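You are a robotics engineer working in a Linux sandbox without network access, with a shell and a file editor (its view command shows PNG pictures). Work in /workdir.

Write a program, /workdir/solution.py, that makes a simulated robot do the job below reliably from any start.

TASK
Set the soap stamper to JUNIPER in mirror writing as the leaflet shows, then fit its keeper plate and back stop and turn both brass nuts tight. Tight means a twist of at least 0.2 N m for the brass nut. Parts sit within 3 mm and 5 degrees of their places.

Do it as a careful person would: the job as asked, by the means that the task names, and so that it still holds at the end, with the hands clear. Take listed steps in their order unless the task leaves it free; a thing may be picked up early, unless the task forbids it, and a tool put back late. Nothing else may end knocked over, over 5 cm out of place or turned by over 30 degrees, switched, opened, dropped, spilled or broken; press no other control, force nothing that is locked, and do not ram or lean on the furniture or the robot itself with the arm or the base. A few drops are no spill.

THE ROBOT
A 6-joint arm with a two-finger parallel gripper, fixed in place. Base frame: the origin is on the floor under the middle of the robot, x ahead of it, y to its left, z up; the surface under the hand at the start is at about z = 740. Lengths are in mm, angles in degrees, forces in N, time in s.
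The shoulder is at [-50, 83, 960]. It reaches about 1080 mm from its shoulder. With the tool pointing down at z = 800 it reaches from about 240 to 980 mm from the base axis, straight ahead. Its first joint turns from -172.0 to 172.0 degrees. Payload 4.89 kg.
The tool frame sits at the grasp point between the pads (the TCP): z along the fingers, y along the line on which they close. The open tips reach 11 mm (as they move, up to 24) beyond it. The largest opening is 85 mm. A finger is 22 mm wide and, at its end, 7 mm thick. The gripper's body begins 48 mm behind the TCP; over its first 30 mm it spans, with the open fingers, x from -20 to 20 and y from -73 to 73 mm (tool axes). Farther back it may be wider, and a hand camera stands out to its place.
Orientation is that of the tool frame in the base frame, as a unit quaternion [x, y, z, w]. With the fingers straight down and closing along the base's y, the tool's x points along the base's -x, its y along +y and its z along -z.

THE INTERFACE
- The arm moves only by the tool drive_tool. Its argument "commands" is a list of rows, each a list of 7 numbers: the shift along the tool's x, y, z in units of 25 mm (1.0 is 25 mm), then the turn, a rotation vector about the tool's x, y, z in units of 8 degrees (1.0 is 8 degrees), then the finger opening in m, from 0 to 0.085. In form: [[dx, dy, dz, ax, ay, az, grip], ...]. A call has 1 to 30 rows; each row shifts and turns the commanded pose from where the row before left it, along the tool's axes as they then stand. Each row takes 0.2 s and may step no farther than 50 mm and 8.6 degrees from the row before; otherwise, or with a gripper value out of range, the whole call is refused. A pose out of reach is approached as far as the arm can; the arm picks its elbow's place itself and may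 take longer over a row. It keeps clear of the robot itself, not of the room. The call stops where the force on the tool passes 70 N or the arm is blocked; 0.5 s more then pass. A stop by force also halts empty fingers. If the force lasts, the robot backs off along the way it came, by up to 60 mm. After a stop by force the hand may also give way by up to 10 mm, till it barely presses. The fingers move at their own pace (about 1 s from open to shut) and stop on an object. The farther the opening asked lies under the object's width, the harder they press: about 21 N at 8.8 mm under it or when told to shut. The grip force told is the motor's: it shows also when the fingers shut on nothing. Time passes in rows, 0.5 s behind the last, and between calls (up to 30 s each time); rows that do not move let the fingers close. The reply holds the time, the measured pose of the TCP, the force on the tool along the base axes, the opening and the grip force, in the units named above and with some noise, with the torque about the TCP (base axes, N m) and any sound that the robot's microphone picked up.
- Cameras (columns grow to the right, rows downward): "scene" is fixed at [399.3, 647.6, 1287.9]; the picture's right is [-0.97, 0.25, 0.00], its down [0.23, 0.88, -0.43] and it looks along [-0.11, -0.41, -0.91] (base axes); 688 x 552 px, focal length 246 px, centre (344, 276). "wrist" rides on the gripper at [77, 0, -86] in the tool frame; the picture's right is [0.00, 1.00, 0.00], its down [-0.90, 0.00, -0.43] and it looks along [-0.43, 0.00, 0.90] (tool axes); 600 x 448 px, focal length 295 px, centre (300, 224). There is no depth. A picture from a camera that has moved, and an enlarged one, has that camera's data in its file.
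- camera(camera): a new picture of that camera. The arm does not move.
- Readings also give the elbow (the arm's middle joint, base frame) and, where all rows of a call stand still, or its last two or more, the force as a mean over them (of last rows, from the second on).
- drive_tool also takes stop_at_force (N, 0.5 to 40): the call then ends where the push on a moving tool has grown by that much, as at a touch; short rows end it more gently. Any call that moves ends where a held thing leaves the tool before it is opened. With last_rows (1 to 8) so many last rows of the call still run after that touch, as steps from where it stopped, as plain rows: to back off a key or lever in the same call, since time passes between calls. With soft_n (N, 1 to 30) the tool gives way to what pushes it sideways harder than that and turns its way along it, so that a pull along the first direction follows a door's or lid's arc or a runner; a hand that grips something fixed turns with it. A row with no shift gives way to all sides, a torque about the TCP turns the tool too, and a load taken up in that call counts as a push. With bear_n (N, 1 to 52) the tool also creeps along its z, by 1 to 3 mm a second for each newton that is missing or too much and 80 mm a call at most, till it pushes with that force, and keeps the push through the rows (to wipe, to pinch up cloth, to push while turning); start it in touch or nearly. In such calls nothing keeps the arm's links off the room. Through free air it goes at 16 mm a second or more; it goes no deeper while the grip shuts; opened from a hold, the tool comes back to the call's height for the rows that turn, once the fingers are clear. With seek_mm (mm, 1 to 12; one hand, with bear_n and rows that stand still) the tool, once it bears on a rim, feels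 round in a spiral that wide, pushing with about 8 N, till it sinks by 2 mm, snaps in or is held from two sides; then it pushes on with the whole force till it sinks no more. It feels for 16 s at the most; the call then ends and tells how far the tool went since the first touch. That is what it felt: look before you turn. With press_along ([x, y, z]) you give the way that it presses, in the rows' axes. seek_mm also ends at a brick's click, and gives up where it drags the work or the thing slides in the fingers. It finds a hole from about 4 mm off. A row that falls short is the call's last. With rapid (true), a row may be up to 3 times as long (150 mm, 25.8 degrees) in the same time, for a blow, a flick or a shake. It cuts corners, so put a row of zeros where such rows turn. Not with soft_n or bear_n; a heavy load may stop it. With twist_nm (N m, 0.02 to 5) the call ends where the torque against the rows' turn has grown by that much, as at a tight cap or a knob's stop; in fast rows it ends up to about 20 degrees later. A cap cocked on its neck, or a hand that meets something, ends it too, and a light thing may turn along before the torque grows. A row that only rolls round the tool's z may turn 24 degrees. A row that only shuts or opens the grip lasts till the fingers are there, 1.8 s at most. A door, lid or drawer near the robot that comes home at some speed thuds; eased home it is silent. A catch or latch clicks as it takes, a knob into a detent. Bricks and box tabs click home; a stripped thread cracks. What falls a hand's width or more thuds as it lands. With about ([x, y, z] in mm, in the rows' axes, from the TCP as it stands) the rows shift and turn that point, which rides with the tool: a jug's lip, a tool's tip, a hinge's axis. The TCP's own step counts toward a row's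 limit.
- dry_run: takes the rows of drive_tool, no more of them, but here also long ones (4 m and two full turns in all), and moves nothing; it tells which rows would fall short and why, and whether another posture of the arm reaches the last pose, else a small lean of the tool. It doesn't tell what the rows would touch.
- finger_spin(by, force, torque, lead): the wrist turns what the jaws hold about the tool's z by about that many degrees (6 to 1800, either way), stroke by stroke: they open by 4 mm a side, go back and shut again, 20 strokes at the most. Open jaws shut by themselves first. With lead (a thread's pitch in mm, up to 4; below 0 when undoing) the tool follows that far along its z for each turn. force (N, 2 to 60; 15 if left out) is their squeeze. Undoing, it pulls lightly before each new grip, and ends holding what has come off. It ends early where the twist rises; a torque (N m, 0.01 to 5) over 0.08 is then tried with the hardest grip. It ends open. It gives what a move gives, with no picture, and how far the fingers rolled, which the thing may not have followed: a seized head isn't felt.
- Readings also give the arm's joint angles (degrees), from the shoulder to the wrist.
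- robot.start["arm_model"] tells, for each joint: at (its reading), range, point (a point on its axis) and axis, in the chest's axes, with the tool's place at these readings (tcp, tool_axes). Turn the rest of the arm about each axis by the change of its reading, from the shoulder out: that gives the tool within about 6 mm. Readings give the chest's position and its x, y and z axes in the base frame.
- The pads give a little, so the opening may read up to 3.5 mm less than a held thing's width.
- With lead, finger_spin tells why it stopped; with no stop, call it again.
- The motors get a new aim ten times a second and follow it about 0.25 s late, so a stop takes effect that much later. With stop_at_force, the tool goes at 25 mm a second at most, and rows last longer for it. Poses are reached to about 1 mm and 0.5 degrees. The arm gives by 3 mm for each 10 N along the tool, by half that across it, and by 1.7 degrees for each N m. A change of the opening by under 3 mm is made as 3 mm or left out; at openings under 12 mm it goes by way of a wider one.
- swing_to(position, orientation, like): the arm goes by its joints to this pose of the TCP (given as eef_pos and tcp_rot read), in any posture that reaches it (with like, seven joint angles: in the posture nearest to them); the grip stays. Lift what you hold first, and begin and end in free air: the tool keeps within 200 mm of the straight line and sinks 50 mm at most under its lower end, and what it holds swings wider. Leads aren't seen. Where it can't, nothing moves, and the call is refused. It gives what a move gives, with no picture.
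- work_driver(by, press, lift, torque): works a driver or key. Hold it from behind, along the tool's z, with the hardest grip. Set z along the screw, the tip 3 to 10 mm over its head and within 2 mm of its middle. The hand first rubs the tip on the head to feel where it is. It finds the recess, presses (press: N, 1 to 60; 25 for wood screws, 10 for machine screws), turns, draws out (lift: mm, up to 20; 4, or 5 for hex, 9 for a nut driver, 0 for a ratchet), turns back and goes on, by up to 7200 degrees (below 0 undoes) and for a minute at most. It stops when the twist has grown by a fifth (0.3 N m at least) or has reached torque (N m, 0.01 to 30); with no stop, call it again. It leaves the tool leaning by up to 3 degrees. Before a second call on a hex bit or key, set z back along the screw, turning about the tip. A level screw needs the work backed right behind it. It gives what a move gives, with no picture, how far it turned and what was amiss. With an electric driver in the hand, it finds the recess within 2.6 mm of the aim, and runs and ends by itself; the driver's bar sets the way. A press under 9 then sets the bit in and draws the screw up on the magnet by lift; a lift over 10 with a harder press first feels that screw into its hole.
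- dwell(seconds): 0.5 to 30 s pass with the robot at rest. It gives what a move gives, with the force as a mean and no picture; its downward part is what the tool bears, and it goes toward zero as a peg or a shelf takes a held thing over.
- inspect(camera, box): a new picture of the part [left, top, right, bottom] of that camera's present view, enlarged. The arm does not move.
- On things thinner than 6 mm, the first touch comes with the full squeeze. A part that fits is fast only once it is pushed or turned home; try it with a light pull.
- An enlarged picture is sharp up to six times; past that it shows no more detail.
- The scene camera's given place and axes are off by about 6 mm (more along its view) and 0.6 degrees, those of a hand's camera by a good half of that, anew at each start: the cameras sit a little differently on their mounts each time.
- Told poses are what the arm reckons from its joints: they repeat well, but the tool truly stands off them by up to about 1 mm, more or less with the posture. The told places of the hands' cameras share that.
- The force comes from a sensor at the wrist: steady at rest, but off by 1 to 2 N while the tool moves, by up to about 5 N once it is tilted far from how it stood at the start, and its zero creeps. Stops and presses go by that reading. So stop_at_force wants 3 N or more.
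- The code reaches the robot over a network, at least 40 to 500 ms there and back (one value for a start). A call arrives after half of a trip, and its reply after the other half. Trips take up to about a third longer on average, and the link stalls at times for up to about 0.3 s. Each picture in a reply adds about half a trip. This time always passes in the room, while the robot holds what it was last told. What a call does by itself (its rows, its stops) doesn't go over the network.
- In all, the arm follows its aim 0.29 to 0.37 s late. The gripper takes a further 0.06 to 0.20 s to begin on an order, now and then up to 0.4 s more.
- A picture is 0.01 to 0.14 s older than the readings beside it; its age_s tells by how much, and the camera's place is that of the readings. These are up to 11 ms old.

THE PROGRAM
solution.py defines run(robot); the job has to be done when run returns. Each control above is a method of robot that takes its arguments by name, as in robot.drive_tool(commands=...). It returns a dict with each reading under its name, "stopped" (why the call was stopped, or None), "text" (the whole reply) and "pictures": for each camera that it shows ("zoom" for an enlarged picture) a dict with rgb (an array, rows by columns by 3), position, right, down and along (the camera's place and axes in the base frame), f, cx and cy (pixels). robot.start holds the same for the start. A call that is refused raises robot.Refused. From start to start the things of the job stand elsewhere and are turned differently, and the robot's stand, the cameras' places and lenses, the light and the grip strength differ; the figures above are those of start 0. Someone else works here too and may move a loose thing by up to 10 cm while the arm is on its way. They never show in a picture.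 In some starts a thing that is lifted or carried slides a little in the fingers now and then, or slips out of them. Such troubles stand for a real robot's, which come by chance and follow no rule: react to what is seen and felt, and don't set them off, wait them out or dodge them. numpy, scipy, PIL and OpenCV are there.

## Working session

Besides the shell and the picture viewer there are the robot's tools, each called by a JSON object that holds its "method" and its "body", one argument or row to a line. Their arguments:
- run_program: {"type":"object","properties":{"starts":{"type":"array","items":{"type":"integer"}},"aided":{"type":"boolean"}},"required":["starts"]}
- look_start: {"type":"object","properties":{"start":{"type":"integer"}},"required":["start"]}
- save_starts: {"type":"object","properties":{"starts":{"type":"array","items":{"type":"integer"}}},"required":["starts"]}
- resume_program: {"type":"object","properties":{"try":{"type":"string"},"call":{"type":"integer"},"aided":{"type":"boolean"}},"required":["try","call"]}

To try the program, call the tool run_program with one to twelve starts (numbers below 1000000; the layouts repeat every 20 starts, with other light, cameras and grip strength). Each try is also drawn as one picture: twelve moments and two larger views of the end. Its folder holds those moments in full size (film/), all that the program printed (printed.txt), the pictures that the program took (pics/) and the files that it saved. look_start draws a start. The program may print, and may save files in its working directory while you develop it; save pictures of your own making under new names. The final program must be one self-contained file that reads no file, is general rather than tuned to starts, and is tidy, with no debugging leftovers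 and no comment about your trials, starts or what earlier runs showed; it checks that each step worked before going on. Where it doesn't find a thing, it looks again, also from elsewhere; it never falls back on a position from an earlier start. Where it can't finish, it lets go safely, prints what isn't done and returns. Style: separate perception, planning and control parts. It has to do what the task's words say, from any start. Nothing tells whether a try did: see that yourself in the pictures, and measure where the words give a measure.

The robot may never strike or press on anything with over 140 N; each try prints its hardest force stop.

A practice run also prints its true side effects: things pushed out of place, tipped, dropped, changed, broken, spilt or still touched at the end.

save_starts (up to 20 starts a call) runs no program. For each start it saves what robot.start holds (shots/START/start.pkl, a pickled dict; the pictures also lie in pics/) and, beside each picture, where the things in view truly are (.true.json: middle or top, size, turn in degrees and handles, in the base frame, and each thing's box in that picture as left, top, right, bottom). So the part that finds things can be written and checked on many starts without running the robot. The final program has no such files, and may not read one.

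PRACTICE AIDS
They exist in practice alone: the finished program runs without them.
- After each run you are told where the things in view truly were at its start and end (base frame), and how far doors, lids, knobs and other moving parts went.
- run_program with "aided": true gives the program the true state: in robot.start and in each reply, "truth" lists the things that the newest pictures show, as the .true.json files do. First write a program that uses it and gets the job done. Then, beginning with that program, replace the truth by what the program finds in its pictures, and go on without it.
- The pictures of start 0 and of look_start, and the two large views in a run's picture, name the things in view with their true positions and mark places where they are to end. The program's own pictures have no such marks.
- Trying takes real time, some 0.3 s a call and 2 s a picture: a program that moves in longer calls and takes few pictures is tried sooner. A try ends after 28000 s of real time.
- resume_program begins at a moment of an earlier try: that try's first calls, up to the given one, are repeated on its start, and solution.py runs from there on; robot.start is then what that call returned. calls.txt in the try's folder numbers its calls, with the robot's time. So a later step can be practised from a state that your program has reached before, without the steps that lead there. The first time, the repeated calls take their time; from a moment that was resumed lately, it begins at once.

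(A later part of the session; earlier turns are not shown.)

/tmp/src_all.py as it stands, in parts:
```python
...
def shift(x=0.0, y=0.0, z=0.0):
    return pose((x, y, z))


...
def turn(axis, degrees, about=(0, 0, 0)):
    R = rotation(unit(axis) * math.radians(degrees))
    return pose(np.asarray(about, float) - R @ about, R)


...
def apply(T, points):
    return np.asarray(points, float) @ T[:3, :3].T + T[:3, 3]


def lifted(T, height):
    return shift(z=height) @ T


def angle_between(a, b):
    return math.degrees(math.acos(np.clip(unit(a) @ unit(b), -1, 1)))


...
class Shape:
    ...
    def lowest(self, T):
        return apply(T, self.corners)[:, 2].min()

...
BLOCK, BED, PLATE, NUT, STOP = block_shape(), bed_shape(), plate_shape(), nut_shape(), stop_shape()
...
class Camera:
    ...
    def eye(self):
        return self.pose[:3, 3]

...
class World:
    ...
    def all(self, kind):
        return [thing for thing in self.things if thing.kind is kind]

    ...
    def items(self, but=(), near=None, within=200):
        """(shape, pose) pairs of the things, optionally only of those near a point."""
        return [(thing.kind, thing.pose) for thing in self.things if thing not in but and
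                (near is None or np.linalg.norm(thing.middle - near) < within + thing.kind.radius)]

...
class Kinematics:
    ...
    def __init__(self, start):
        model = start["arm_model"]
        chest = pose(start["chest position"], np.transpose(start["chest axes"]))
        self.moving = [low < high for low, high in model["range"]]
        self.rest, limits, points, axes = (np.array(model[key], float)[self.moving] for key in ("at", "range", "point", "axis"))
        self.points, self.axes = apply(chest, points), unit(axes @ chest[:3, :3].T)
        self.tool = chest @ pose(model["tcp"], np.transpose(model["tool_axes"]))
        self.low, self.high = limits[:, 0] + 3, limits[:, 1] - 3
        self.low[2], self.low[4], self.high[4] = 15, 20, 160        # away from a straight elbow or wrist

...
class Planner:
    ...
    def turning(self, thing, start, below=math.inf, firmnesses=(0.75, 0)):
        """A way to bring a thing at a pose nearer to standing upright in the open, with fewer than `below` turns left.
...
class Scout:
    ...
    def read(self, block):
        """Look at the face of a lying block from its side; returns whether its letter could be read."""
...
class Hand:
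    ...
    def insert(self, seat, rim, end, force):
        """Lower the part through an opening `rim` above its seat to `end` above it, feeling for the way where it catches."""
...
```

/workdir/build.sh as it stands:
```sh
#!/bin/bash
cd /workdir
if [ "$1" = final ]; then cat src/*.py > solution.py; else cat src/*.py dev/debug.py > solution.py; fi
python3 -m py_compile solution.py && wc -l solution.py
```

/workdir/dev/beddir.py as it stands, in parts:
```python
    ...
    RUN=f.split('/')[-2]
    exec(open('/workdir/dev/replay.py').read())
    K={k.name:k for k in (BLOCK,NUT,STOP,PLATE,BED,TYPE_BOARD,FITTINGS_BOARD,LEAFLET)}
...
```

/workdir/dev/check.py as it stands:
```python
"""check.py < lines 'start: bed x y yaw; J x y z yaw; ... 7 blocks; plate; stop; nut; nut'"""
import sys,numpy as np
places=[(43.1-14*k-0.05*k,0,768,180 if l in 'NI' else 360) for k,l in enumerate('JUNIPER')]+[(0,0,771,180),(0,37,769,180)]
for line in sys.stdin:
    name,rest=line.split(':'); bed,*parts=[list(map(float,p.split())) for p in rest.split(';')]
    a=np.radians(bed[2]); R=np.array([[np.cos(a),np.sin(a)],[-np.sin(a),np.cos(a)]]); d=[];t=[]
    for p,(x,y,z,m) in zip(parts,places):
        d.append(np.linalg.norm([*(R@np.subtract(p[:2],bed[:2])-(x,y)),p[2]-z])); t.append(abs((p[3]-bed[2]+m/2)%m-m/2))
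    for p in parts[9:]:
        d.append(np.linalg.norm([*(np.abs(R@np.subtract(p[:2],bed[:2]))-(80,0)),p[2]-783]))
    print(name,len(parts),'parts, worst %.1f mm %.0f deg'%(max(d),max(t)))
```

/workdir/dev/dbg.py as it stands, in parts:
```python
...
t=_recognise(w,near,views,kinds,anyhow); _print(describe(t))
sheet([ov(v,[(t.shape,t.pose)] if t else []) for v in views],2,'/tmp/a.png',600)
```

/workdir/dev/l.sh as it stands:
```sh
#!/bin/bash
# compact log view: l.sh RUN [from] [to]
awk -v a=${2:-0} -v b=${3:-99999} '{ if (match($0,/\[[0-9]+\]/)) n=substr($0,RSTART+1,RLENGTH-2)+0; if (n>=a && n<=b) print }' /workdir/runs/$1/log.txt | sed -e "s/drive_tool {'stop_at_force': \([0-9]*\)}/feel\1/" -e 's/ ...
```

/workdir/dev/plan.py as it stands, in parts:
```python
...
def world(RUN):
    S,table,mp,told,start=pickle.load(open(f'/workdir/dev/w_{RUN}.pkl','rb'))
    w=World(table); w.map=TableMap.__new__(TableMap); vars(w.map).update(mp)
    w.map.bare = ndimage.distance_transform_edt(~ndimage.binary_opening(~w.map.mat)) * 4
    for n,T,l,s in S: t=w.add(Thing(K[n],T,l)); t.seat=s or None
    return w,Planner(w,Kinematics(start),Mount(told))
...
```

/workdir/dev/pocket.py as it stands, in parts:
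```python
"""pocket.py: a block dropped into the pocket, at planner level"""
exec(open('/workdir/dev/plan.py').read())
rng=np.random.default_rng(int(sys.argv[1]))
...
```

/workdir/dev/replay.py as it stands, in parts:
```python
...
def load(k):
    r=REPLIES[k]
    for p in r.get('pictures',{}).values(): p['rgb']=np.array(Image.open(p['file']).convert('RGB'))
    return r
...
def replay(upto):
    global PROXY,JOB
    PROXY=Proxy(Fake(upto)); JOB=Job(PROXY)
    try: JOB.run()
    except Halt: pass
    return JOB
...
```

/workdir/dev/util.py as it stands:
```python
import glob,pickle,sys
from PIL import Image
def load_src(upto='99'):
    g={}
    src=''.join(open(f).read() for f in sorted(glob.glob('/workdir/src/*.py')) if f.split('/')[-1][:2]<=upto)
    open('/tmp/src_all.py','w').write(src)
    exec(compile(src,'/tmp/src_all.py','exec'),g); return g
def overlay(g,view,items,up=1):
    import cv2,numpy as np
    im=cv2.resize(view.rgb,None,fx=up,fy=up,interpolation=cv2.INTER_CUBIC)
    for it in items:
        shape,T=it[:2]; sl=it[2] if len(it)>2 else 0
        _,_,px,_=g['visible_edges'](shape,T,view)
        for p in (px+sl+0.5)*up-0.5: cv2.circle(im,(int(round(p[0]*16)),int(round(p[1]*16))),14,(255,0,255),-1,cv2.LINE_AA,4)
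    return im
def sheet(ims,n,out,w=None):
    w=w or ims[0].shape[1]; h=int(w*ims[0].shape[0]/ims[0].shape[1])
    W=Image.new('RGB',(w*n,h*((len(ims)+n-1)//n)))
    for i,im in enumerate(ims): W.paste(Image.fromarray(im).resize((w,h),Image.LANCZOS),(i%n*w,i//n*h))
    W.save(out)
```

{"method": "run_program", "body": {
  "starts": [210,211,212,213,214,215,216,217,218,219],
  "aided": false
}}

```text
start 210: the program ran to its end; ended at 1592 s after 725 calls; force stops 0; side effects: none; picture: runs/027_start210/film.png
truly, at the start (base frame, mm): stamp bed middle [603.0, 226.0, 762.0], turned -82.0 degrees; letter j block middle [650.0, 632.0, 747.0], turned -116.0 degrees; letter u block middle [766.0, 633.0, 747.0], turned 147.0 degrees; letter n block middle [743.0, 452.0, 763.0], turned 91.0 degrees; letter i block middle [602.0, 396.0, 752.0], turned 106.0 degrees; letter p block middle [637.0, 574.0, 763.0], turned 107.0 degrees; letter e block middle [741.0, 521.0, 763.0], turned 98.0 degrees; letter r block middle [611.0, 477.0, 754.0], turned -91.0 degrees; keeper plate middle [660.0, -50.0, 764.0], turned -90.0 degrees; back stop middle [705.0, -33.0, 763.0], turned 90.0 degrees; brass nut middle [740.0, 47.0, 758.0], turned 90.0 degrees; brass nut middle [709.0, -192.0, 749.0], turned 90.0 degrees; letter a block middle [665.0, 398.0, 763.0], turned -90.0 degrees; letter l block middle [665.0, 536.0, 763.0], turned -90.0 degrees; type board middle [700.0, 490.0, 744.0], turned -90.0 degrees; letter t block middle [735.0, 490.0, 763.0], turned -90.0 degrees
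truly, at the end (base frame, mm): stamp bed middle [603.0, 226.0, 762.0], turned -82.0 degrees; letter u block middle [607.0, 198.0, 768.0], turned -82.0 degrees; letter n block middle [605.0, 212.0, 768.0], turned -82.0 degrees; letter i block middle [603.0, 226.0, 768.0], turned -82.0 degrees; letter p block middle [601.0, 240.0, 768.0], turned -82.0 degrees; letter e block middle [599.0, 254.0, 768.0], turned -82.0 degrees; letter r block middle [597.0, 269.0, 768.0], turned -82.0 degrees; keeper plate middle [603.0, 226.0, 771.0], turned 98.0 degrees; back stop middle [640.0, 232.0, 769.0], turned 99.0 degrees; brass nut middle [615.0, 147.0, 783.0], turned 88.0 degrees; brass nut middle [591.0, 305.0, 783.0], turned 112.0 degrees; letter a block middle [665.0, 398.0, 763.0], turned -90.0 degrees; letter l block middle [665.0, 536.0, 763.0], turned -90.0 degrees; type board middle [700.0, 490.0, 744.0], turned -90.0 degrees; letter t block middle [735.0, 490.0, 763.0], turned -90.0 degrees
Mishap: the block J slipped from the fingers
Mishap: the fingers missed the block P
Mishap: the back stop slipped from the fingers
Mishap: the back stop slipped from the fingers
The stamper is set and its nuts are tight.

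start 211: the program ran to its end; ended at 909 s after 385 calls; force stops 0; side effects: none; picture: runs/027_start211/film.png
truly, at the start (base frame, mm): stamp bed middle [624.0, 164.0, 762.0], turned -40.0 degrees; letter j block middle [691.0, 522.0, 763.0], turned -141.0 degrees; letter u block middle [735.0, 580.0, 754.0], turned 5.0 degrees; letter n block middle [722.0, 466.0, 763.0], turned -85.0 degrees; letter i block middle [641.0, 375.0, 763.0], turned 72.0 degrees; letter p block middle [637.0, 538.0, 763.0], turned 33.0 degrees; letter e block middle [599.0, 469.0, 752.0], turned 69.0 degrees; letter r block middle [695.0, 368.0, 763.0], turned -47.0 degrees; keeper plate middle [660.0, -100.0, 764.0], turned -90.0 degrees; back stop middle [740.0, -100.0, 776.0], turned -90.0 degrees; brass nut middle [717.0, 6.0, 758.0], turned 99.0 degrees; brass nut middle [743.0, -241.0, 749.0], turned -87.0 degrees; face cloth middle [661.0, -407.0, 760.0], its own corners [[680.0, -334.0, 745.0], [605.0, -396.0, 743.0], [639.0, -551.0, 743.0], [757.0, -346.0, 745.0]], 35% lying open; fittings board middle [700.0, -100.0, 750.0], turned -90.0 degrees
truly, at the end (base frame, mm): stamp bed middle [624.0, 164.0, 762.0], turned -40.0 degrees; letter j block middle [657.0, 136.0, 768.0], turned -40.0 degrees; letter u block middle [646.0, 145.0, 768.0], turned -40.0 degrees; letter n block middle [635.0, 154.0, 768.0], turned 140.0 degrees; letter i block middle [624.0, 163.0, 768.0], turned 140.0 degrees; letter p block middle [614.0, 173.0, 768.0], turned -40.0 degrees; letter e block middle [603.0, 182.0, 768.0], turned -40.0 degrees; letter r block middle [593.0, 191.0, 768.0], turned -40.0 degrees; keeper plate middle [624.0, 164.0, 771.0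], turned 139.0 degrees; back stop middle [648.0, 192.0, 769.0], turned -40.0 degrees; brass nut middle [563.0, 215.0, 783.0], turned 110.0 degrees; brass nut middle [685.0, 112.0, 783.0], turned -141.0 degrees; letter a block middle [671.0, 334.0, 763.0], turned -87.0 degrees; letter l block middle [665.0, 472.0, 763.0], turned -87.0 degrees; type board middle [702.0, 427.0, 744.0], turned -87.0 degrees
The stamper is set and its nuts are tight.

start 212: the program ran to its end; ended at 563 s after 191 calls; force stops 0; side effects: none; picture: runs/027_start212/film.png
truly, at the start (base frame, mm): stamp bed middle [603.0, 279.0, 762.0], turned -14.0 degrees; letter j block middle [607.0, 554.0, 747.0], turned -123.0 degrees; letter u block middle [715.0, 736.0, 747.0], turned -132.0 degrees; letter n block middle [735.0, 498.0, 763.0], turned -90.0 degrees; letter i block middle [730.0, 674.0, 763.0], turned -114.0 degrees; letter p block middle [611.0, 720.0, 754.0], turned -50.0 degrees; letter e block middle [688.0, 574.0, 763.0], turned -83.0 degrees; letter r block middle [674.0, 671.0, 763.0], turned -16.0 degrees; keeper plate middle [660.0, 50.0, 764.0], turned -90.0 degrees; back stop middle [751.0, -25.0, 756.0], turned -178.0 degrees; brass nut middle [739.0, 132.0, 758.0], turned 46.0 degrees; brass nut middle [750.0, -96.0, 753.0], turned 7.0 degrees; face cloth middle [661.0, -257.0, 760.0], its own corners [[681.0, -183.0, 745.0], [605.0, -246.0, 743.0], [639.0, -400.0, 743.0], [757.0, -196.0, 745.0]], 35% lying open; fittings board middle [700.0, 50.0, 750.0], turned -90.0 degrees
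truly, at the end (base frame, mm): stamp bed middle [603.0, 279.0, 762.0], turned -14.0 degrees; letter j block middle [607.0, 554.0, 747.0], turned -123.0 degrees; letter u block middle [777.0, 768.0, 747.0], turned -58.0 degrees; letter n block middle [735.0, 498.0, 763.0], turned -90.0 degrees; letter i block middle [730.0, 674.0, 763.0], turned -114.0 degrees; letter p block middle [611.0, 720.0, 754.0], turned -50.0 degrees; letter e block middle [688.0, 574.0, 763.0], turned -83.0 degrees; letter r block middle [674.0, 671.0, 763.0], turned -16.0 degrees; keeper plate middle [660.0, 50.0, 764.0], turned -90.0 degrees; back stop middle [751.0, -25.0, 756.0], turned -178.0 degrees; brass nut middle [739.0, 132.0, 758.0], turned 46.0 degrees; brass nut middle [750.0, -96.0, 753.0], turned 7.0 degrees; letter l block middle [665.0, 636.0, 763.0], turned -90.0 degrees; type board middle [700.0, 590.0, 744.0], turned -90.0 degrees; letter a block middle [665.0, 498.0, 763.0], turned -90.0 degrees; letter t block middle [735.0, 590.0, 763.0], turned -90.0 degrees
Mishap: the fingers missed the block
Mishap: the block cannot be reached
Mishap: the block cannot be reached
Mishap: the block cannot be reached
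Mishap: the block cannot be reached
Mishap: the block cannot be reached
Mishap: the block cannot be reached
Mishap: the block cannot be reached
Mishap: the block cannot be reached
Mishap: the block cannot be reached
Mishap: the block cannot be reached
Mishap: the block cannot be reached
Mishap: the block cannot be reached
Mishap: the block cannot be reached
Mishap: the block cannot be reached
Mishap: the block cannot be reached
Mishap: the block cannot be reached
Mishap: the block cannot be reached
Mishap: the block cannot be reached
Mishap: the block cannot be reached
Not done: the block J is not in place; the block U is not in place; the block N is not in place; the block I is not in place; the block P is not in place; the block E is not in place; the block R is not in place; the keeper plate is not in place; the right nut is not in place; the left nut is not in place; the back stop is not in place; the right nut is not tight; the left nut is not tight

start 213: the program ran to its end; ended at 1035 s after 466 calls; force stops 0; side effects: none; picture: runs/027_start213/film.png
truly, at the start (base frame, mm): stamp bed middle [539.0, 354.0, 762.0], turned -28.0 degrees; letter j block middle [639.0, 685.0, 763.0], turned -50.0 degrees; letter u block middle [574.0, 732.0, 747.0], turned 2.0 degrees; letter n block middle [513.0, 620.0, 754.0], turned -165.0 degrees; letter i block middle [592.0, 593.0, 763.0], turned -62.0 degrees; letter p block middle [537.0, 737.0, 747.0], turned -156.0 degrees; letter e block middle [635.0, 544.0, 763.0], turned -90.0 degrees; letter r block middle [608.0, 507.0, 763.0], turned 2.0 degrees; keeper plate middle [556.0, 46.0, 764.0], turned -94.0 degrees; back stop middle [635.0, 40.0, 776.0], turned -94.0 degrees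; brass nut middle [642.0, 137.0, 758.0], turned 86.0 degrees; brass nut middle [638.0, -77.0, 758.0], turned 39.0 degrees; fittings board middle [596.0, 43.0, 750.0], turned -94.0 degrees
truly, at the end (base frame, mm): stamp bed middle [539.0, 354.0, 762.0], turned -28.0 degrees; letter j block middle [577.0, 334.0, 768.0], turned -28.0 degrees; letter u block middle [565.0, 341.0, 768.0], turned -27.0 degrees; letter n block middle [552.0, 347.0, 768.0], turned -27.0 degrees; letter i block middle [540.0, 353.0, 768.0], turned 153.0 degrees; letter p block middle [528.0, 360.0, 768.0], turned -27.0 degrees; letter e block middle [515.0, 367.0, 768.0], turned -27.0 degrees; letter r block middle [502.0, 373.0, 768.0], turned -27.0 degrees; keeper plate middle [539.0, 354.0, 771.0], turned 152.0 degrees; back stop middle [557.0, 386.0, 769.0], turned 152.0 degrees; brass nut middle [610.0, 317.0, 783.0], turned 150.0 degrees; brass nut middle [468.0, 391.0, 783.0], turned 72.0 degrees; letter a block middle [565.0, 498.0, 763.0], turned -90.0 degrees; type board middle [600.0, 590.0, 744.0], turned -90.0 degrees; letter l block middle [565.0, 636.0, 763.0], turned -90.0 degrees; letter t block middle [635.0, 590.0, 763.0], turned -90.0 degrees
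Mishap: the block R is not where it was
The stamper is set and its nuts are tight.

start 214: the program ran to its end; ended at 1121 s after 425 calls; force stops 0; side effects: none; picture: runs/027_start214/film.png
truly, at the start (base frame, mm): stamp bed middle [545.0, 232.0, 762.0], turned 158.0 degrees; letter j block middle [500.0, 562.0, 747.0], turned -65.0 degrees; letter u block middle [554.0, 462.0, 763.0], turned -89.0 degrees; letter n block middle [541.0, 428.0, 763.0], turned 89.0 degrees; letter i block middle [596.0, 484.0, 763.0], turned -18.0 degrees; letter p block middle [633.0, 531.0, 763.0], turned -31.0 degrees; letter e block middle [510.0, 477.0, 757.0], turned 101.0 degrees; letter r block middle [545.0, 632.0, 754.0], turned 65.0 degrees; keeper plate middle [560.0, -50.0, 764.0], turned -90.0 degrees; back stop middle [641.0, -24.0, 776.0], turned 151.0 degrees; brass nut middle [640.0, 47.0, 758.0], turned 90.0 degrees; brass nut middle [491.0, -229.0, 749.0], turned -156.0 degrees
truly, at the end (base frame, mm): stamp bed middle [545.0, 232.0, 762.0], turned 158.0 degrees; letter j block middle [505.0, 248.0, 768.0], turned 158.0 degrees; letter u block middle [518.0, 243.0, 768.0], turned 158.0 degrees; letter n block middle [531.0, 237.0, 768.0], turned 158.0 degrees; letter i block middle [544.0, 232.0, 768.0], turned -23.0 degrees; letter p block middle [558.0, 227.0, 768.0], turned 157.0 degrees; letter e block middle [571.0, 222.0, 768.0], turned 157.0 degrees; letter r block middle [584.0, 216.0, 768.0], turned 159.0 degrees; keeper plate middle [545.0, 233.0, 771.0], turned -22.0 degrees; back stop middle [531.0, 198.0, 769.0], turned 158.0 degrees; brass nut middle [471.0, 262.0, 783.0], turned 12.0 degrees; brass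 nut middle [619.0, 202.0, 783.0], turned -148.0 degrees; letter a block middle [563.0, 387.0, 763.0], turned -90.0 degrees; fittings board middle [600.0, -50.0, 750.0], turned -90.0 degrees; type board middle [597.0, 479.0, 744.0], turned -90.0 degrees; letter t block middle [632.0, 480.0, 763.0], turned -90.0 degrees
Mishap: the block R slipped from the fingers
The stamper is set and its nuts are tight.

start 215: the program ran to its end; ended at 1054 s after 440 calls; force stops 0; side effects: none; picture: runs/027_start215/film.png
truly, at the start (base frame, mm): stamp bed middle [566.0, 132.0, 762.0], turned 161.0 degrees; letter j block middle [625.0, 388.0, 763.0], turned 89.0 degrees; letter u block middle [538.0, 534.0, 763.0], turned -148.0 degrees; letter n block middle [494.0, 415.0, 752.0], turned 102.0 degrees; letter i block middle [616.0, 519.0, 763.0], turned 121.0 degrees; letter p block middle [574.0, 583.0, 754.0], turned -18.0 degrees; letter e block middle [592.0, 454.0, 763.0], turned -116.0 degrees; letter r block middle [511.0, 481.0, 747.0], turned 55.0 degrees; keeper plate middle [560.0, -108.0, 764.0], turned -90.0 degrees; back stop middle [640.0, -108.0, 776.0], turned -90.0 degrees; brass nut middle [645.0, -26.0, 758.0], turned -61.0 degrees; brass nut middle [640.0, -205.0, 758.0], turned 90.0 degrees; fittings board middle [600.0, -108.0, 750.0], turned -90.0 degrees; face cloth middle [561.0, -407.0, 760.0], its own corners [[581.0, -333.0, 745.0], [505.0, -396.0, 743.0], [539.0, -550.0, 743.0], [657.0, -346.0, 745.0]], 35% lying open
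truly, at the end (base frame, mm): stamp bed middle [566.0, 132.0, 762.0], turned 161.0 degrees; letter j block middle [525.0, 146.0, 768.0], turned 161.0 degrees; letter u block middle [539.0, 142.0, 768.0], turned 161.0 degrees; letter n block middle [552.0, 137.0, 768.0], turned 161.0 degrees; letter i block middle [565.0, 132.0, 768.0], turned 161.0 degrees; letter p block middle [579.0, 128.0, 768.0], turned 161.0 degrees; letter e block middle [592.0, 123.0, 768.0], turned 162.0 degrees; letter r block middle [606.0, 119.0, 768.0], turned 161.0 degrees; keeper plate middle [566.0, 132.0, 771.0], turned 161.0 degrees; back stop middle [554.0, 97.0, 769.0], turned 162.0 degrees; brass nut middle [642.0, 106.0, 783.0], turned -104.0 degrees; brass nut middle [490.0, 158.0, 783.0], turned 66.0 degrees; letter a block middle [565.0, 348.0, 763.0], turned -90.0 degrees; fittings board middle [600.0, -108.0, 750.0], turned -90.0 degrees
Mishap: the block N is not where it was
The stamper is set and its nuts are tight.

start 216: the program ran to its end; ended at 1225 s after 597 calls; force stops 0; side effects: none; picture: runs/027_start216/film.png
truly, at the start (base frame, mm): stamp bed middle [567.0, 169.0, 762.0], turned -111.0 degrees; letter j block middle [650.0, 479.0, 763.0], turned 64.0 degrees; letter u block middle [596.0, 542.0, 763.0], turned -51.0 degrees; letter n block middle [623.0, 406.0, 763.0], turned 122.0 degrees; letter i block middle [670.0, 546.0, 763.0], turned 142.0 degrees; letter p block middle [627.0, 631.0, 752.0], turned 18.0 degrees; letter e block middle [688.0, 380.0, 763.0], turned 32.0 degrees; letter r block middle [530.0, 420.0, 752.0], turned -87.0 degrees; keeper plate middle [610.0, -89.0, 764.0], turned -92.0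 degrees; back stop middle [636.0, -233.0, 765.0], turned 2.0 degrees; brass nut middle [664.0, -73.0, 758.0], turned 173.0 degrees; brass nut middle [692.0, -168.0, 758.0], turned -131.0 degrees; face cloth middle [611.0, -407.0, 760.0], its own corners [[631.0, -333.0, 745.0], [555.0, -396.0, 743.0], [589.0, -550.0, 743.0], [707.0, -346.0, 745.0]], 35% lying open; fittings board middle [650.0, -90.0, 750.0], turned -92.0 degrees
truly, at the end (base frame, mm): stamp bed middle [567.0, 169.0, 762.0], turned -111.0 degrees; letter j block middle [551.0, 129.0, 768.0], turned -111.0 degrees; letter u block middle [556.0, 142.0, 768.0], turned -111.0 degrees; letter n block middle [561.0, 155.0, 768.0], turned -111.0 degrees; letter i block middle [566.0, 168.0, 768.0], turned -111.0 degrees; letter p block middle [571.0, 181.0, 768.0], turned -111.0 degrees; letter e block middle [576.0, 194.0, 768.0], turned -112.0 degrees; letter r block middle [582.0, 208.0, 768.0], turned -111.0 degrees; keeper plate middle [566.0, 169.0, 771.0], turned -111.0 degrees; back stop middle [601.0, 155.0, 769.0], turned 68.0 degrees; brass nut middle [537.0, 94.0, 783.0], turned 108.0 degrees; brass nut middle [596.0, 243.0, 783.0], turned -88.0 degrees; letter a block middle [604.0, 349.0, 763.0], turned -90.0 degrees; letter l block middle [604.0, 487.0, 763.0], turned -90.0 degrees; type board middle [639.0, 441.0, 744.0], turned -90.0 degrees; letter t block middle [674.0, 441.0, 763.0], turned -90.0 degrees
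Mishap: the block E slipped from the fingers
Mishap: the row leaves no room for the last block
Mishap: the block R slipped from the fingers
The stamper is set and its nuts are tight.

start 217: the program ran to its end; ended at 1182 s after 448 calls; force stops 0; side effects: none; picture: runs/027_start217/film.png
truly, at the start (base frame, mm): stamp bed middle [671.0, 178.0, 762.0], turned 71.0 degrees; letter j block middle [698.0, 484.0, 763.0], turned -180.0 degrees; letter u block middle [568.0, 561.0, 754.0], turned -58.0 degrees; letter n block middle [621.0, 471.0, 754.0], turned -170.0 degrees; letter i block middle [737.0, 587.0, 747.0], turned 15.0 degrees; letter p block middle [620.0, 379.0, 754.0], turned -177.0 degrees; letter e block middle [743.0, 493.0, 763.0], turned -127.0 degrees; letter r block middle [684.0, 586.0, 747.0], turned 92.0 degrees; keeper plate middle [659.0, -91.0, 764.0], turned -87.0 degrees; back stop middle [739.0, -88.0, 776.0], turned -87.0 degrees; brass nut middle [678.0, -240.0, 749.0], turned -89.0 degrees; brass nut middle [744.0, -184.0, 758.0], turned 93.0 degrees; letter l block middle [665.0, 486.0, 763.0], turned -90.0 degrees; letter a block middle [665.0, 348.0, 763.0], turned -90.0 degrees; type board middle [700.0, 440.0, 744.0], turned -90.0 degrees
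truly, at the end (base frame, mm): stamp bed middle [671.0, 178.0, 762.0], turned 71.0 degrees; letter u block middle [680.0, 205.0, 768.0], turned 71.0 degrees; letter n block middle [675.0, 192.0, 768.0], turned 71.0 degrees; letter i block middle [671.0, 178.0, 768.0], turned 71.0 degrees; letter p block middle [667.0, 165.0, 768.0], turned 71.0 degrees; letter e block middle [662.0, 152.0, 768.0], turned 71.0 degrees; letter r block middle [657.0, 137.0, 768.0], turned 71.0 degrees; keeper plate middle [670.0, 177.0, 771.0], turned 71.0 degrees; back stop middle [635.0, 189.0, 769.0], turned 71.0 degrees; brass nut middle [645.0, 102.0, 783.0], turned -71.0 degrees; brass nut middle [696.0, 253.0, 783.0], turned 67.0 degrees; letter a block middle [665.0, 348.0, 763.0], turned -90.0 degrees; fittings board middle [699.0, -89.0, 750.0], turned -87.0 degrees
The stamper is set and its nuts are tight.

start 218: the program ran to its end; ended at 873 s after 380 calls; force stops 0; side effects: none; picture: runs/027_start218/film.png
truly, at the start (base frame, mm): stamp bed middle [621.0, 224.0, 762.0], turned 121.0 degrees; letter j block middle [696.0, 597.0, 763.0], turned 92.0 degrees; letter u block middle [653.0, 604.0, 763.0], turned -124.0 degrees; letter n block middle [658.0, 387.0, 763.0], turned -145.0 degrees; letter i block middle [606.0, 666.0, 754.0], turned -75.0 degrees; letter p block middle [565.0, 445.0, 754.0], turned 17.0 degrees; letter e block middle [685.0, 444.0, 763.0], turned -90.0 degrees; letter r block middle [685.0, 550.0, 763.0], turned -16.0 degrees; keeper plate middle [610.0, -50.0, 764.0], turned -90.0 degrees; back stop middle [690.0, -50.0, 776.0], turned -90.0 degrees; brass nut middle [626.0, -191.0, 749.0], turned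 -63.0 degrees; brass nut middle [699.0, 31.0, 758.0], turned -99.0 degrees
truly, at the end (base frame, mm): stamp bed middle [621.0, 224.0, 762.0], turned 121.0 degrees; letter n block middle [613.0, 236.0, 768.0], turned 121.0 degrees; letter i block middle [620.0, 224.0, 768.0], turned -59.0 degrees; letter p block middle [628.0, 212.0, 768.0], turned 121.0 degrees; letter e block middle [635.0, 200.0, 768.0], turned 120.0 degrees; letter r block middle [642.0, 187.0, 768.0], turned 121.0 degrees; keeper plate middle [621.0, 223.0, 771.0], turned -59.0 degrees; back stop middle [589.0, 205.0, 769.0], turned -60.0 degrees; brass nut middle [581.0, 293.0, 783.0], turned -160.0 degrees; brass nut middle [662.0, 155.0, 783.0], turned -140.0 degrees; letter a block middle [615.0, 398.0, 763.0], turned -90.0 degrees; fittings board middle [650.0, -50.0, 750.0], turned -90.0 degrees
The stamper is set and its nuts are tight.

start 219: the program ran to its end; ended at 942 s after 441 calls; force stops 0; side effects: none; picture: runs/027_start219/film.png
truly, at the start (base frame, mm): stamp bed middle [646.0, 256.0, 762.0], turned 177.0 degrees; letter j block middle [614.0, 404.0, 754.0], turned -99.0 degrees; letter u block middle [692.0, 440.0, 763.0], turned 64.0 degrees; letter n block middle [685.0, 500.0, 763.0], turned 72.0 degrees; letter i block middle [612.0, 526.0, 754.0], turned -34.0 degrees; letter p block middle [657.0, 644.0, 752.0], turned 176.0 degrees; letter e block middle [731.0, 410.0, 763.0], turned -160.0 degrees; letter r block middle [733.0, 456.0, 763.0], turned 167.0 degrees; keeper plate middle [658.0, -75.0, 764.0], turned -90.0 degrees; back stop middle [738.0, -74.0, 776.0], turned -90.0 degrees; brass nut middle [714.0,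 8.0, 758.0], turned -127.0 degrees; brass nut middle [744.0, -157.0, 758.0], turned -133.0 degrees; fittings board middle [698.0, -75.0, 750.0], turned -90.0 degrees; face cloth middle [661.0, -357.0, 760.0], its own corners [[681.0, -283.0, 745.0], [605.0, -346.0, 743.0], [639.0, -500.0, 743.0], [757.0, -296.0, 745.0]], 35% lying open
truly, at the end (base frame, mm): stamp bed middle [646.0, 256.0, 762.0], turned 177.0 degrees; letter j block middle [604.0, 259.0, 768.0], turned 177.0 degrees; letter u block middle [618.0, 258.0, 768.0], turned 177.0 degrees; letter n block middle [632.0, 257.0, 768.0], turned -3.0 degrees; letter i block middle [646.0, 257.0, 768.0], turned -3.0 degrees; letter p block middle [660.0, 256.0, 768.0], turned 177.0 degrees; letter e block middle [674.0, 254.0, 768.0], turned 177.0 degrees; letter r block middle [689.0, 254.0, 768.0], turned 177.0 degrees; keeper plate middle [647.0, 257.0, 771.0], turned -3.0 degrees; back stop middle [644.0, 219.0, 769.0], turned -4.0 degrees; brass nut middle [567.0, 261.0, 783.0], turned -93.0 degrees; brass nut middle [726.0, 252.0, 783.0], turned -71.0 degrees; letter a block middle [674.0, 400.0, 763.0], turned -90.0 degrees
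Mishap: the block U slipped from the fingers
The stamper is set and its nuts are tight.
```

```bash
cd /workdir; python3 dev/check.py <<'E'
211: 624 164 -40;657 136 768 -40;646 145 768 -40;635 154 768 140;624 163 768 140;614 173 768 -40;603 182 768 -40;593 191 768 -40;624 164 771 139;648 192 769 -40;563 215 783;685 112 783
213: 539 354 -28;577 334 768 -28;565 341 768 -27;552 347 768 -27;540 353 768 153;528 360 768 -27;515 367 768 -27;502 373 768 -27;539 354 771 152;557 386 769 152;610 317 783;468 391 783
214: 545 232 158;505 248 768 158;518 243 768 158;531 237 768 158;544 232 768 -23;558 227 768 157;571 222 768 157;584 216 768 159;545 233 771 -22;531 198 769 158;471 262 783;619 202 783
215: 566 132 161;525 146 768 161;539 142 768 161;552 137 768 161;565 132 768 161;579 128 768 161;592 123 768 162;606 119 768 161;566 132 771 161;554 97 769 162;642 106 783;490 158 783
216: 567 169 -111;551 129 768 -111;556 142 768 -111;561 155 768 -111;566 168 768 -111;571 181 768 -111;576 194 768 -112;582 208 768 -111;566 169 771 -111;601 155 769 68;537 94 783;596 243 783
219: 646 256 177;604 259 768 177;618 258 768 177;632 257 768 -3;646 257 768 -3;660 256 768 177;674 254 768 177;689 254 768 177;647 257 771 -3;644 219 769 -4;567 261 783;726 252 783
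E
cat > dev/endpic.py <<'E'
"""endpic.py RUN..: the last wide wrist picture of each run, cropped round the red plate"""
import sys,glob,os,numpy as np,cv2
sys.path.insert(0,'/workdir/dev'); from util import sheet
from PIL import Image
ims=[]
for r in sys.argv[1:]:
    fs=sorted(glob.glob(f'runs/{r}/pics/*wrist.png'),key=lambda f:int(os.path.basename(f).split('_')[0]))
    im=np.array(Image.open(fs[-1]).convert('RGB')); cv2.putText(im,r,(5,25),0,0.8,(255,0,255),2); ims.append(im)
sheet(ims,3,'/tmp/a.png',460)
E
python3 dev/endpic.py 027_start210 027_start217 027_start218; ls runs/027_start212/pics | sed -n 30,60p | tr '\n' ' '
```

```text
211 11 parts, worst 0.8 mm 1 deg
213 11 parts, worst 0.9 mm 1 deg
214 11 parts, worst 1.0 mm 1 deg
215 11 parts, worst 1.1 mm 1 deg
216 11 parts, worst 1.4 mm 1 deg
219 11 parts, worst 1.9 mm 1 deg
035_zoom.png 036_zoom.json 036_zoom.png 037_zoom.json 037_zoom.png 038_zoom.json 038_zoom.png 040_zoom.json 040_zoom.png 041_zoom.json 041_zoom.png 042_zoom.json 042_zoom.png 045_zoom.json 045_zoom.png 048_zoom.json 048_zoom.png 051_zoom.json 051_zoom.png 053_zoom.json 053_zoom.png 057_zoom.json 057_zoom.png 059_zoom.json 059_zoom.png 062_zoom.json 062_zoom.png 064_zoom.json 064_zoom.png 067_wrist.json 067_wrist.png 
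```

View /tmp/a.png

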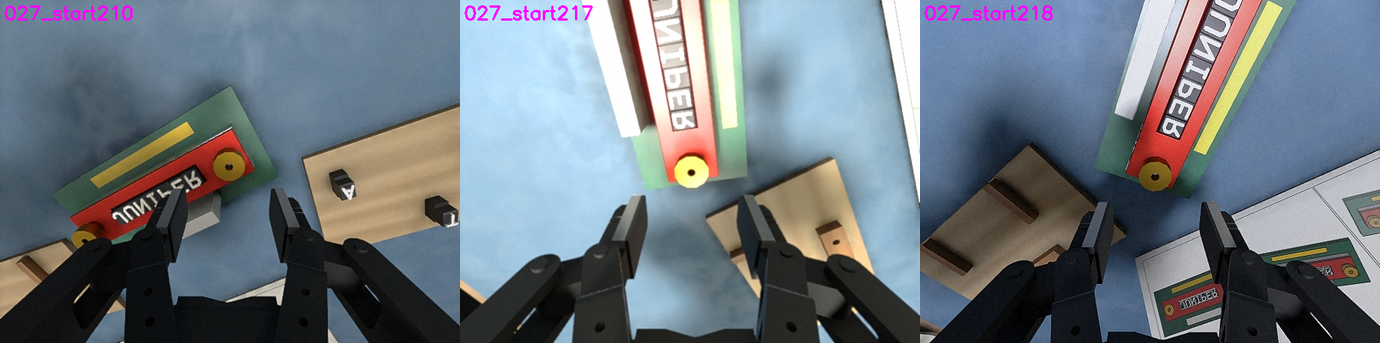

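View /workdir/runs/027_start212/film.png

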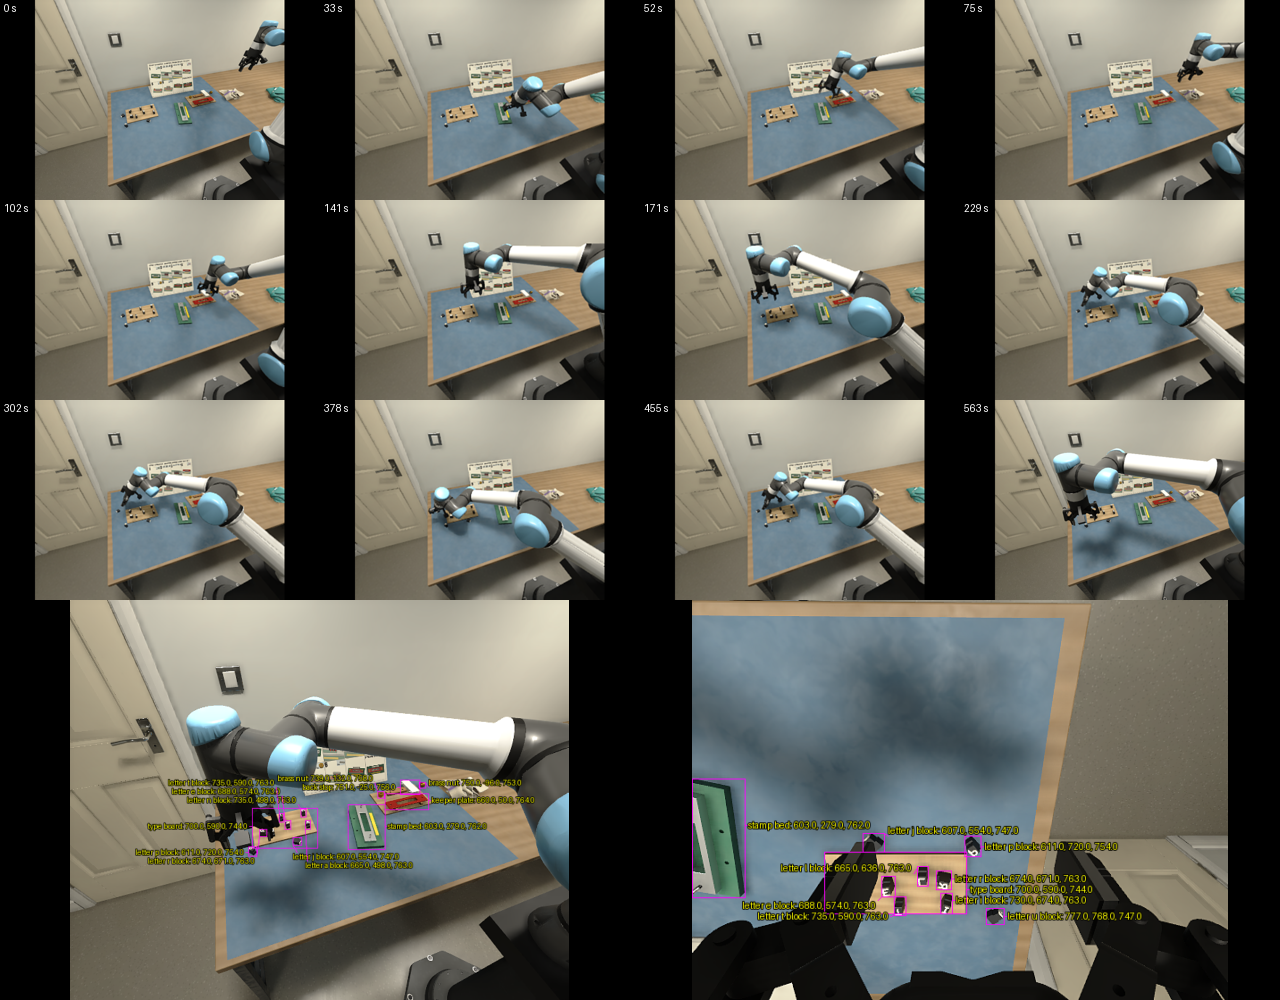

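```bash
cd /workdir && python3 - <<'E'
import sys,glob,os,json,numpy as np,cv2
sys.path.insert(0,'/workdir/dev'); from util import sheet
from PIL import Image
ims=[]
for r,J in (('027_start217',(685,218.5,781)),('027_start218',(599,261,781))):
    best=None
    for f in sorted(glob.glob(f'runs/{r}/pics/*wrist.png'),key=lambda f:int(os.path.basename(f).split('_')[0]))[-7:]:
        c=json.load(open(f[:-3]+'json')); c=c.get('camera',c) if isinstance(c.get('camera'),dict) else c
        d=np.subtract(J,c['position']); u=np.array([d@c['right'],d@c['down']])/(d@c['along'])*c['f']+(c['cx'],c['cy'])
        if 60<u[0]<540 and 40<u[1]<260: best=f,u
    f,u=best; im=np.array(Image.open(f).convert('RGB')); cv2.putText(im,r+' '+os.path.basename(f),(5,25),0,0.7,(255,0,255),2); ims.append(im)
sheet(ims,2,'/tmp/a.png',600)
E
sed -i "s/^INJECT = .*/INJECT = {}/" dev/debug.py; ./build.sh
```

```text
2472 solution.py
```

View /tmp/a.png

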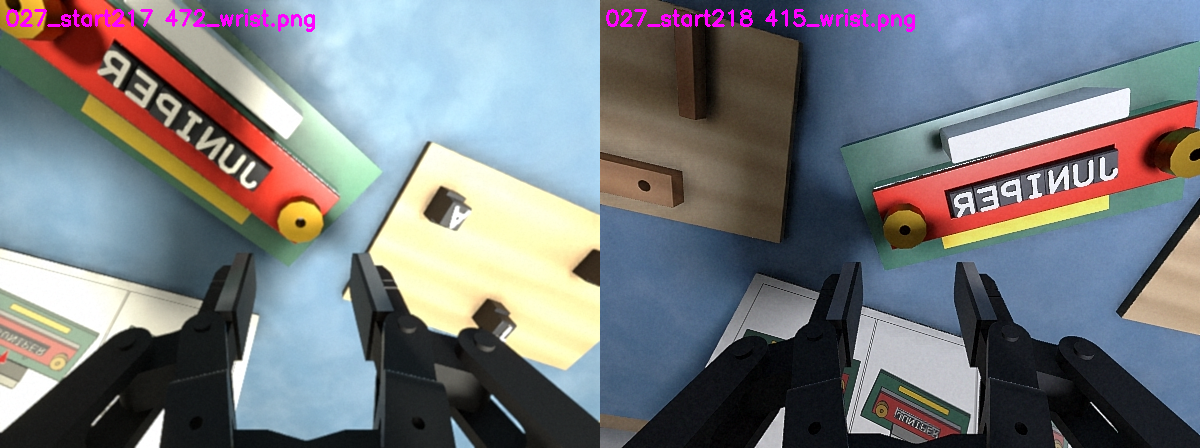

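{"method": "run_program", "body": {
  "starts": [212],
  "aided": true
}}

```text
start 212: the program ran to its end; ended at 1267 s after 464 calls; force stops 0; side effects: none; picture: runs/028_start212/film.png
truly, at the start (base frame, mm): stamp bed middle [603.0, 279.0, 762.0], turned -14.0 degrees; letter j block middle [607.0, 554.0, 747.0], turned -123.0 degrees; letter u block middle [715.0, 736.0, 747.0], turned -132.0 degrees; letter n block middle [735.0, 498.0, 763.0], turned -90.0 degrees; letter i block middle [730.0, 674.0, 763.0], turned -114.0 degrees; letter p block middle [611.0, 720.0, 754.0], turned -50.0 degrees; letter e block middle [688.0, 574.0, 763.0], turned -83.0 degrees; letter r block middle [674.0, 671.0, 763.0], turned -16.0 degrees; keeper plate middle [660.0, 50.0, 764.0], turned -90.0 degrees; back stop middle [751.0, -25.0, 756.0], turned -178.0 degrees; brass nut middle [739.0, 132.0, 758.0], turned 46.0 degrees; brass nut middle [750.0, -96.0, 753.0], turned 7.0 degrees; face cloth middle [661.0, -257.0, 760.0], its own corners [[681.0, -183.0, 745.0], [605.0, -246.0, 743.0], [639.0, -400.0, 743.0], [757.0, -196.0, 745.0]], 35% lying open; fittings board middle [700.0, 50.0, 750.0], turned -90.0 degrees
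truly, at the end (base frame, mm): stamp bed middle [603.0, 279.0, 762.0], turned -14.0 degrees; letter j block middle [645.0, 269.0, 768.0], turned -14.0 degrees; letter u block middle [631.0, 272.0, 768.0], turned -14.0 degrees; letter n block middle [618.0, 276.0, 768.0], turned 166.0 degrees; letter i block middle [604.0, 279.0, 768.0], turned 166.0 degrees; letter p block middle [590.0, 282.0, 768.0], turned -14.0 degrees; letter e block middle [577.0, 285.0, 768.0], turned -14.0 degrees; letter r block middle [563.0, 289.0, 768.0], turned -14.0 degrees; keeper plate middle [603.0, 279.0, 771.0], turned -13.0 degrees; back stop middle [612.0, 315.0, 769.0], turned -14.0 degrees; brass nut middle [681.0, 260.0, 783.0], turned 2.0 degrees; brass nut middle [525.0, 298.0, 783.0], turned 2.0 degrees; letter a block middle [665.0, 498.0, 763.0], turned -90.0 degrees
The stamper is set and its nuts are tight.
```

```bash
cd /workdir && ./build.sh final; ls dev; grep -l "w_" dev/*.py; dev/l.sh 028_start212 60 110 | head -30
```

```text
2338 solution.py
base.py
bedcases.py
beddir.py
c1.py
c2.py
c3.py
c4.py
check.py
col.py
common.py
dbg.py
debug.py
dsheet.py
e1.py
e2.py
e3.py
e4.py
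e5.py
e6.py
ed.py
endpic.py
final_026.py
hook.py
l.sh
m2.py
m3.py
m4.py
m5.py
m6.py
measure.py
p.py
pegs.py
pegs2.py
plan.py
pocket.py
rand.py
rec.py
reg.py
replay.py
sheet.py
stat.py
t1.py
util.py
w_016_start41.pkl
w_016_start44.pkl
w_016_start49.pkl
w_016_start52.pkl
w_020_start80.pkl
w_020_start90.pkl
dev/final_026.py
dev/plan.py
[60] glance block N [734.1 497.5 762. ] tilt 0 s0.84 ~letter n d=[-0.88 -0.5 -0.98] tilt 0 dyaw -179.9 sure
[61] glance block [714.5 735. 746.8] tilt 90 s0.87 ~letter u d=[-0.53 -1.01 -0.19] tilt 90 dyaw 153.3 
[64] glance block I [728.9 673.6 762. ] tilt 0 s0.90 ~letter i d=[-1.08 -0.36 -0.96] tilt 0 dyaw 179.7 sure
[65] glance block [605.4 553.7 746.8] tilt 90 s0.86 ~letter j d=[-1.6 -0.28 -0.18] tilt 90 dyaw 132.2 
[69] examine [714. 735. 747.] -> block [714.7 735.3 746.9] tilt 90 s0.83 ~letter u d=[-0.34 -0.71 -0.11] tilt 90 dyaw 107.5
[73] examine [605. 554. 747.] -> block [605.9 554. 746.9] tilt 90 s0.77 ~letter j d=[-1.09 -0.04 -0.07] tilt 90 dyaw -179.8
[73] look_over [688. 669. 744.] ()
[77] leaflet [980.8 241.3 838.9] tilt 63 s0.94 ~soap stam d=[ 39.82 -1.66 -34.08] tilt 0 dyaw 0.2 sure
[77] bed [602.1 278.7 762. ] tilt 0 s0.00 ~stamp bed d=[-0.88 -0.29 -0. ] tilt 0 dyaw 0.2 
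[77] keeper plate [659.1 50.7 763.7] tilt 0 s0.84 ~keeper pl d=[-0.9 0.66 -0.28] tilt 0 dyaw 0.0 sure
[77] fittings board [698.6 50.3 750.2] tilt 0 s0.71 ~fittings d=[-1.4 0.32 0.21] tilt 0 dyaw -0.1 sure
[77] type board [698.3 589.5 744.2] tilt 0 s0.94 ~type boar d=[-1.7 -0.55 0.18] tilt 0 dyaw 179.9 sure
[77] dismissed 9
[79] read block [714.7 735.3 746.9] tilt 90 s0.83 ~letter u d=[-0.34 -0.71 -0.11] tilt 90 dyaw 107.5
[79] TAKE block [714.7 735.3 746.9] tilt 90 s0.83 ~letter u d=[-0.34 -0.71 -0.11] tilt 90 dyaw 107.5 lean 18 w27.0 o34.0 cpu 38
[81] track block [715.1 735.3 746.9] tilt 90 s0.95 ~letter u d=[ 0.1 -0.7 -0.07] tilt 90 dyaw 94.0 
[86] SET [427. 607. 747.] lean 18
[91] feel3 stop=row 10F=[0.3, -0.4, 0.9] gap=27.3
[94] glance block [437.8 599. 746.9] tilt 90 s0.89 ~letter u d=[-0.24 -0.96 -0.14] tilt 90 dyaw 69.3 
[98] examine [438. 599. 747.] -> block [437.7 599. 746.9] tilt 90 s0.80 ~letter u d=[-0.3 -0.99 -0.13] tilt 90 dyaw -116.3
[100] read block U [437. 599.7 747. ] tilt 90 s0.80 ~letter u d=[-1.01 -0.35 0.02] tilt 90 dyaw -143.6
[102] read block J [605.7 553.9 747.1] tilt 90 s0.77 ~letter j d=[-1.28 -0.14 0.13] tilt 90 dyaw 3.2
[102] TAKE block J [605.7 553.9 747.1] tilt 90 s0.77 ~letter j d=[-1.28 -0.14 0.13] tilt 90 dyaw 3.2 lean 24 w24.0 o40.0 cpu 40
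[104] track block J [605.6 553.6 747.3] tilt 90 s0.92 ~letter j d=[-1.4 -0.37 0.33] tilt 90 dyaw 31.4 
[109] SET [510. 480. 740.] lean 66
```

```bash
cd /workdir && cat > /tmp/c.py <<'E'
RUN='028_start212'
exec(open('/workdir/dev/replay.py').read())
print=lambda *a,**k:None
J=replay(78); w=J.world
st={k:v for k,v in load(0).items() if k not in('pictures','truth')}
pickle.dump(([(t.kind.name,t.pose,t.letter,None) for t in w.things],w.table,vars(w.map),J.eyes.mount.true,st),open(f'/workdir/dev/w_{RUN}.pkl','wb'))
_print(st['arm_model'], st['chest position'])
E
python3 /tmp/c.py; cat > dev/far.py <<'E'
"""far.py: a block near the limit of reach, at planner level"""
exec(open('/workdir/dev/plan.py').read())
w,P=world('028_start212')
u=min(w.all(BLOCK),key=lambda t:np.linalg.norm(t.middle-(715,736,747))); u.letter='U'
base=list(w.things)
for place in eval(sys.argv[1]):
  for name,R in (('side',turn(Y,90)),('back',turn(X,90)),('up',np.eye(4))):
    out=[]
    for yaw in range(0,360,30):
        T=turn(Z,yaw)@R; T=lifted(T,w.table-BLOCK.lowest(T)); u.pose=shift(*(place-apply(T,BLOCK.middle)[:2]))@T
        t0=time.time(); plan=P.turning(u,u.pose)
        out.append(f"{angle_between((plan[0]@plan[1].tool)[:3,2],-Z):.0f}" if plan else '--')
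    print(place,round(np.linalg.norm(place-P.kinematics.points[0,:2])),name,' '.join(out),flush=True)
E
timeout 500 python3 dev/far.py "[(777,768)]"
```

```text
{'at': [-32.67, 12.41, 0.0, 90.26, 102.59, 89.88, -32.67], 'range': [[-170.0, 170.0], [-95.0, 112.0], [0.0, 0.0], [2.0, 164.0], [-66.0, 273.0], [-170.0, 170.0], [-175.0, 175.0]], 'point': [[60.0, 0.0, 0.0], [134.5, 116.2, 0.0], [134.5, 116.2, 0.0], [140.7, -43.4, 415.1], [462.6, -249.9, 329.1], [531.2, -142.9, 329.1], [615.4, -196.7, 229.0]], 'axis': [[0.0, 0.0, 1.0], [0.5398, 0.8418, 0.0], [0.0, 0.0, 0.0], [0.5398, 0.8418, 0.0], [-0.5398, -0.8418, 0.0], [-0.8418, 0.5398, 0.0014], [0.0, 0.0025, -1.0]], 'slides': [False, False, False, False, False, False, False], 'tcp': [615.4, -196.3, 86.9], 'tool_axes': [[-1.0, 0.0, 0.0], [0.0, 1.0, 0.0025], [0.0, 0.0025, -1.0]]} [-0.1, 0.0, 960.1]
(777, 768) 1051 side -- 42 36 -- 42 42 -- 48 36 -- 42 42
(777, 768) 1051 back -- 42 42 -- 42 42 -- 42 42 -- 42 36
(777, 768) 1051 up -- 42 42 -- 42 42 -- 42 42 -- 42 42
```

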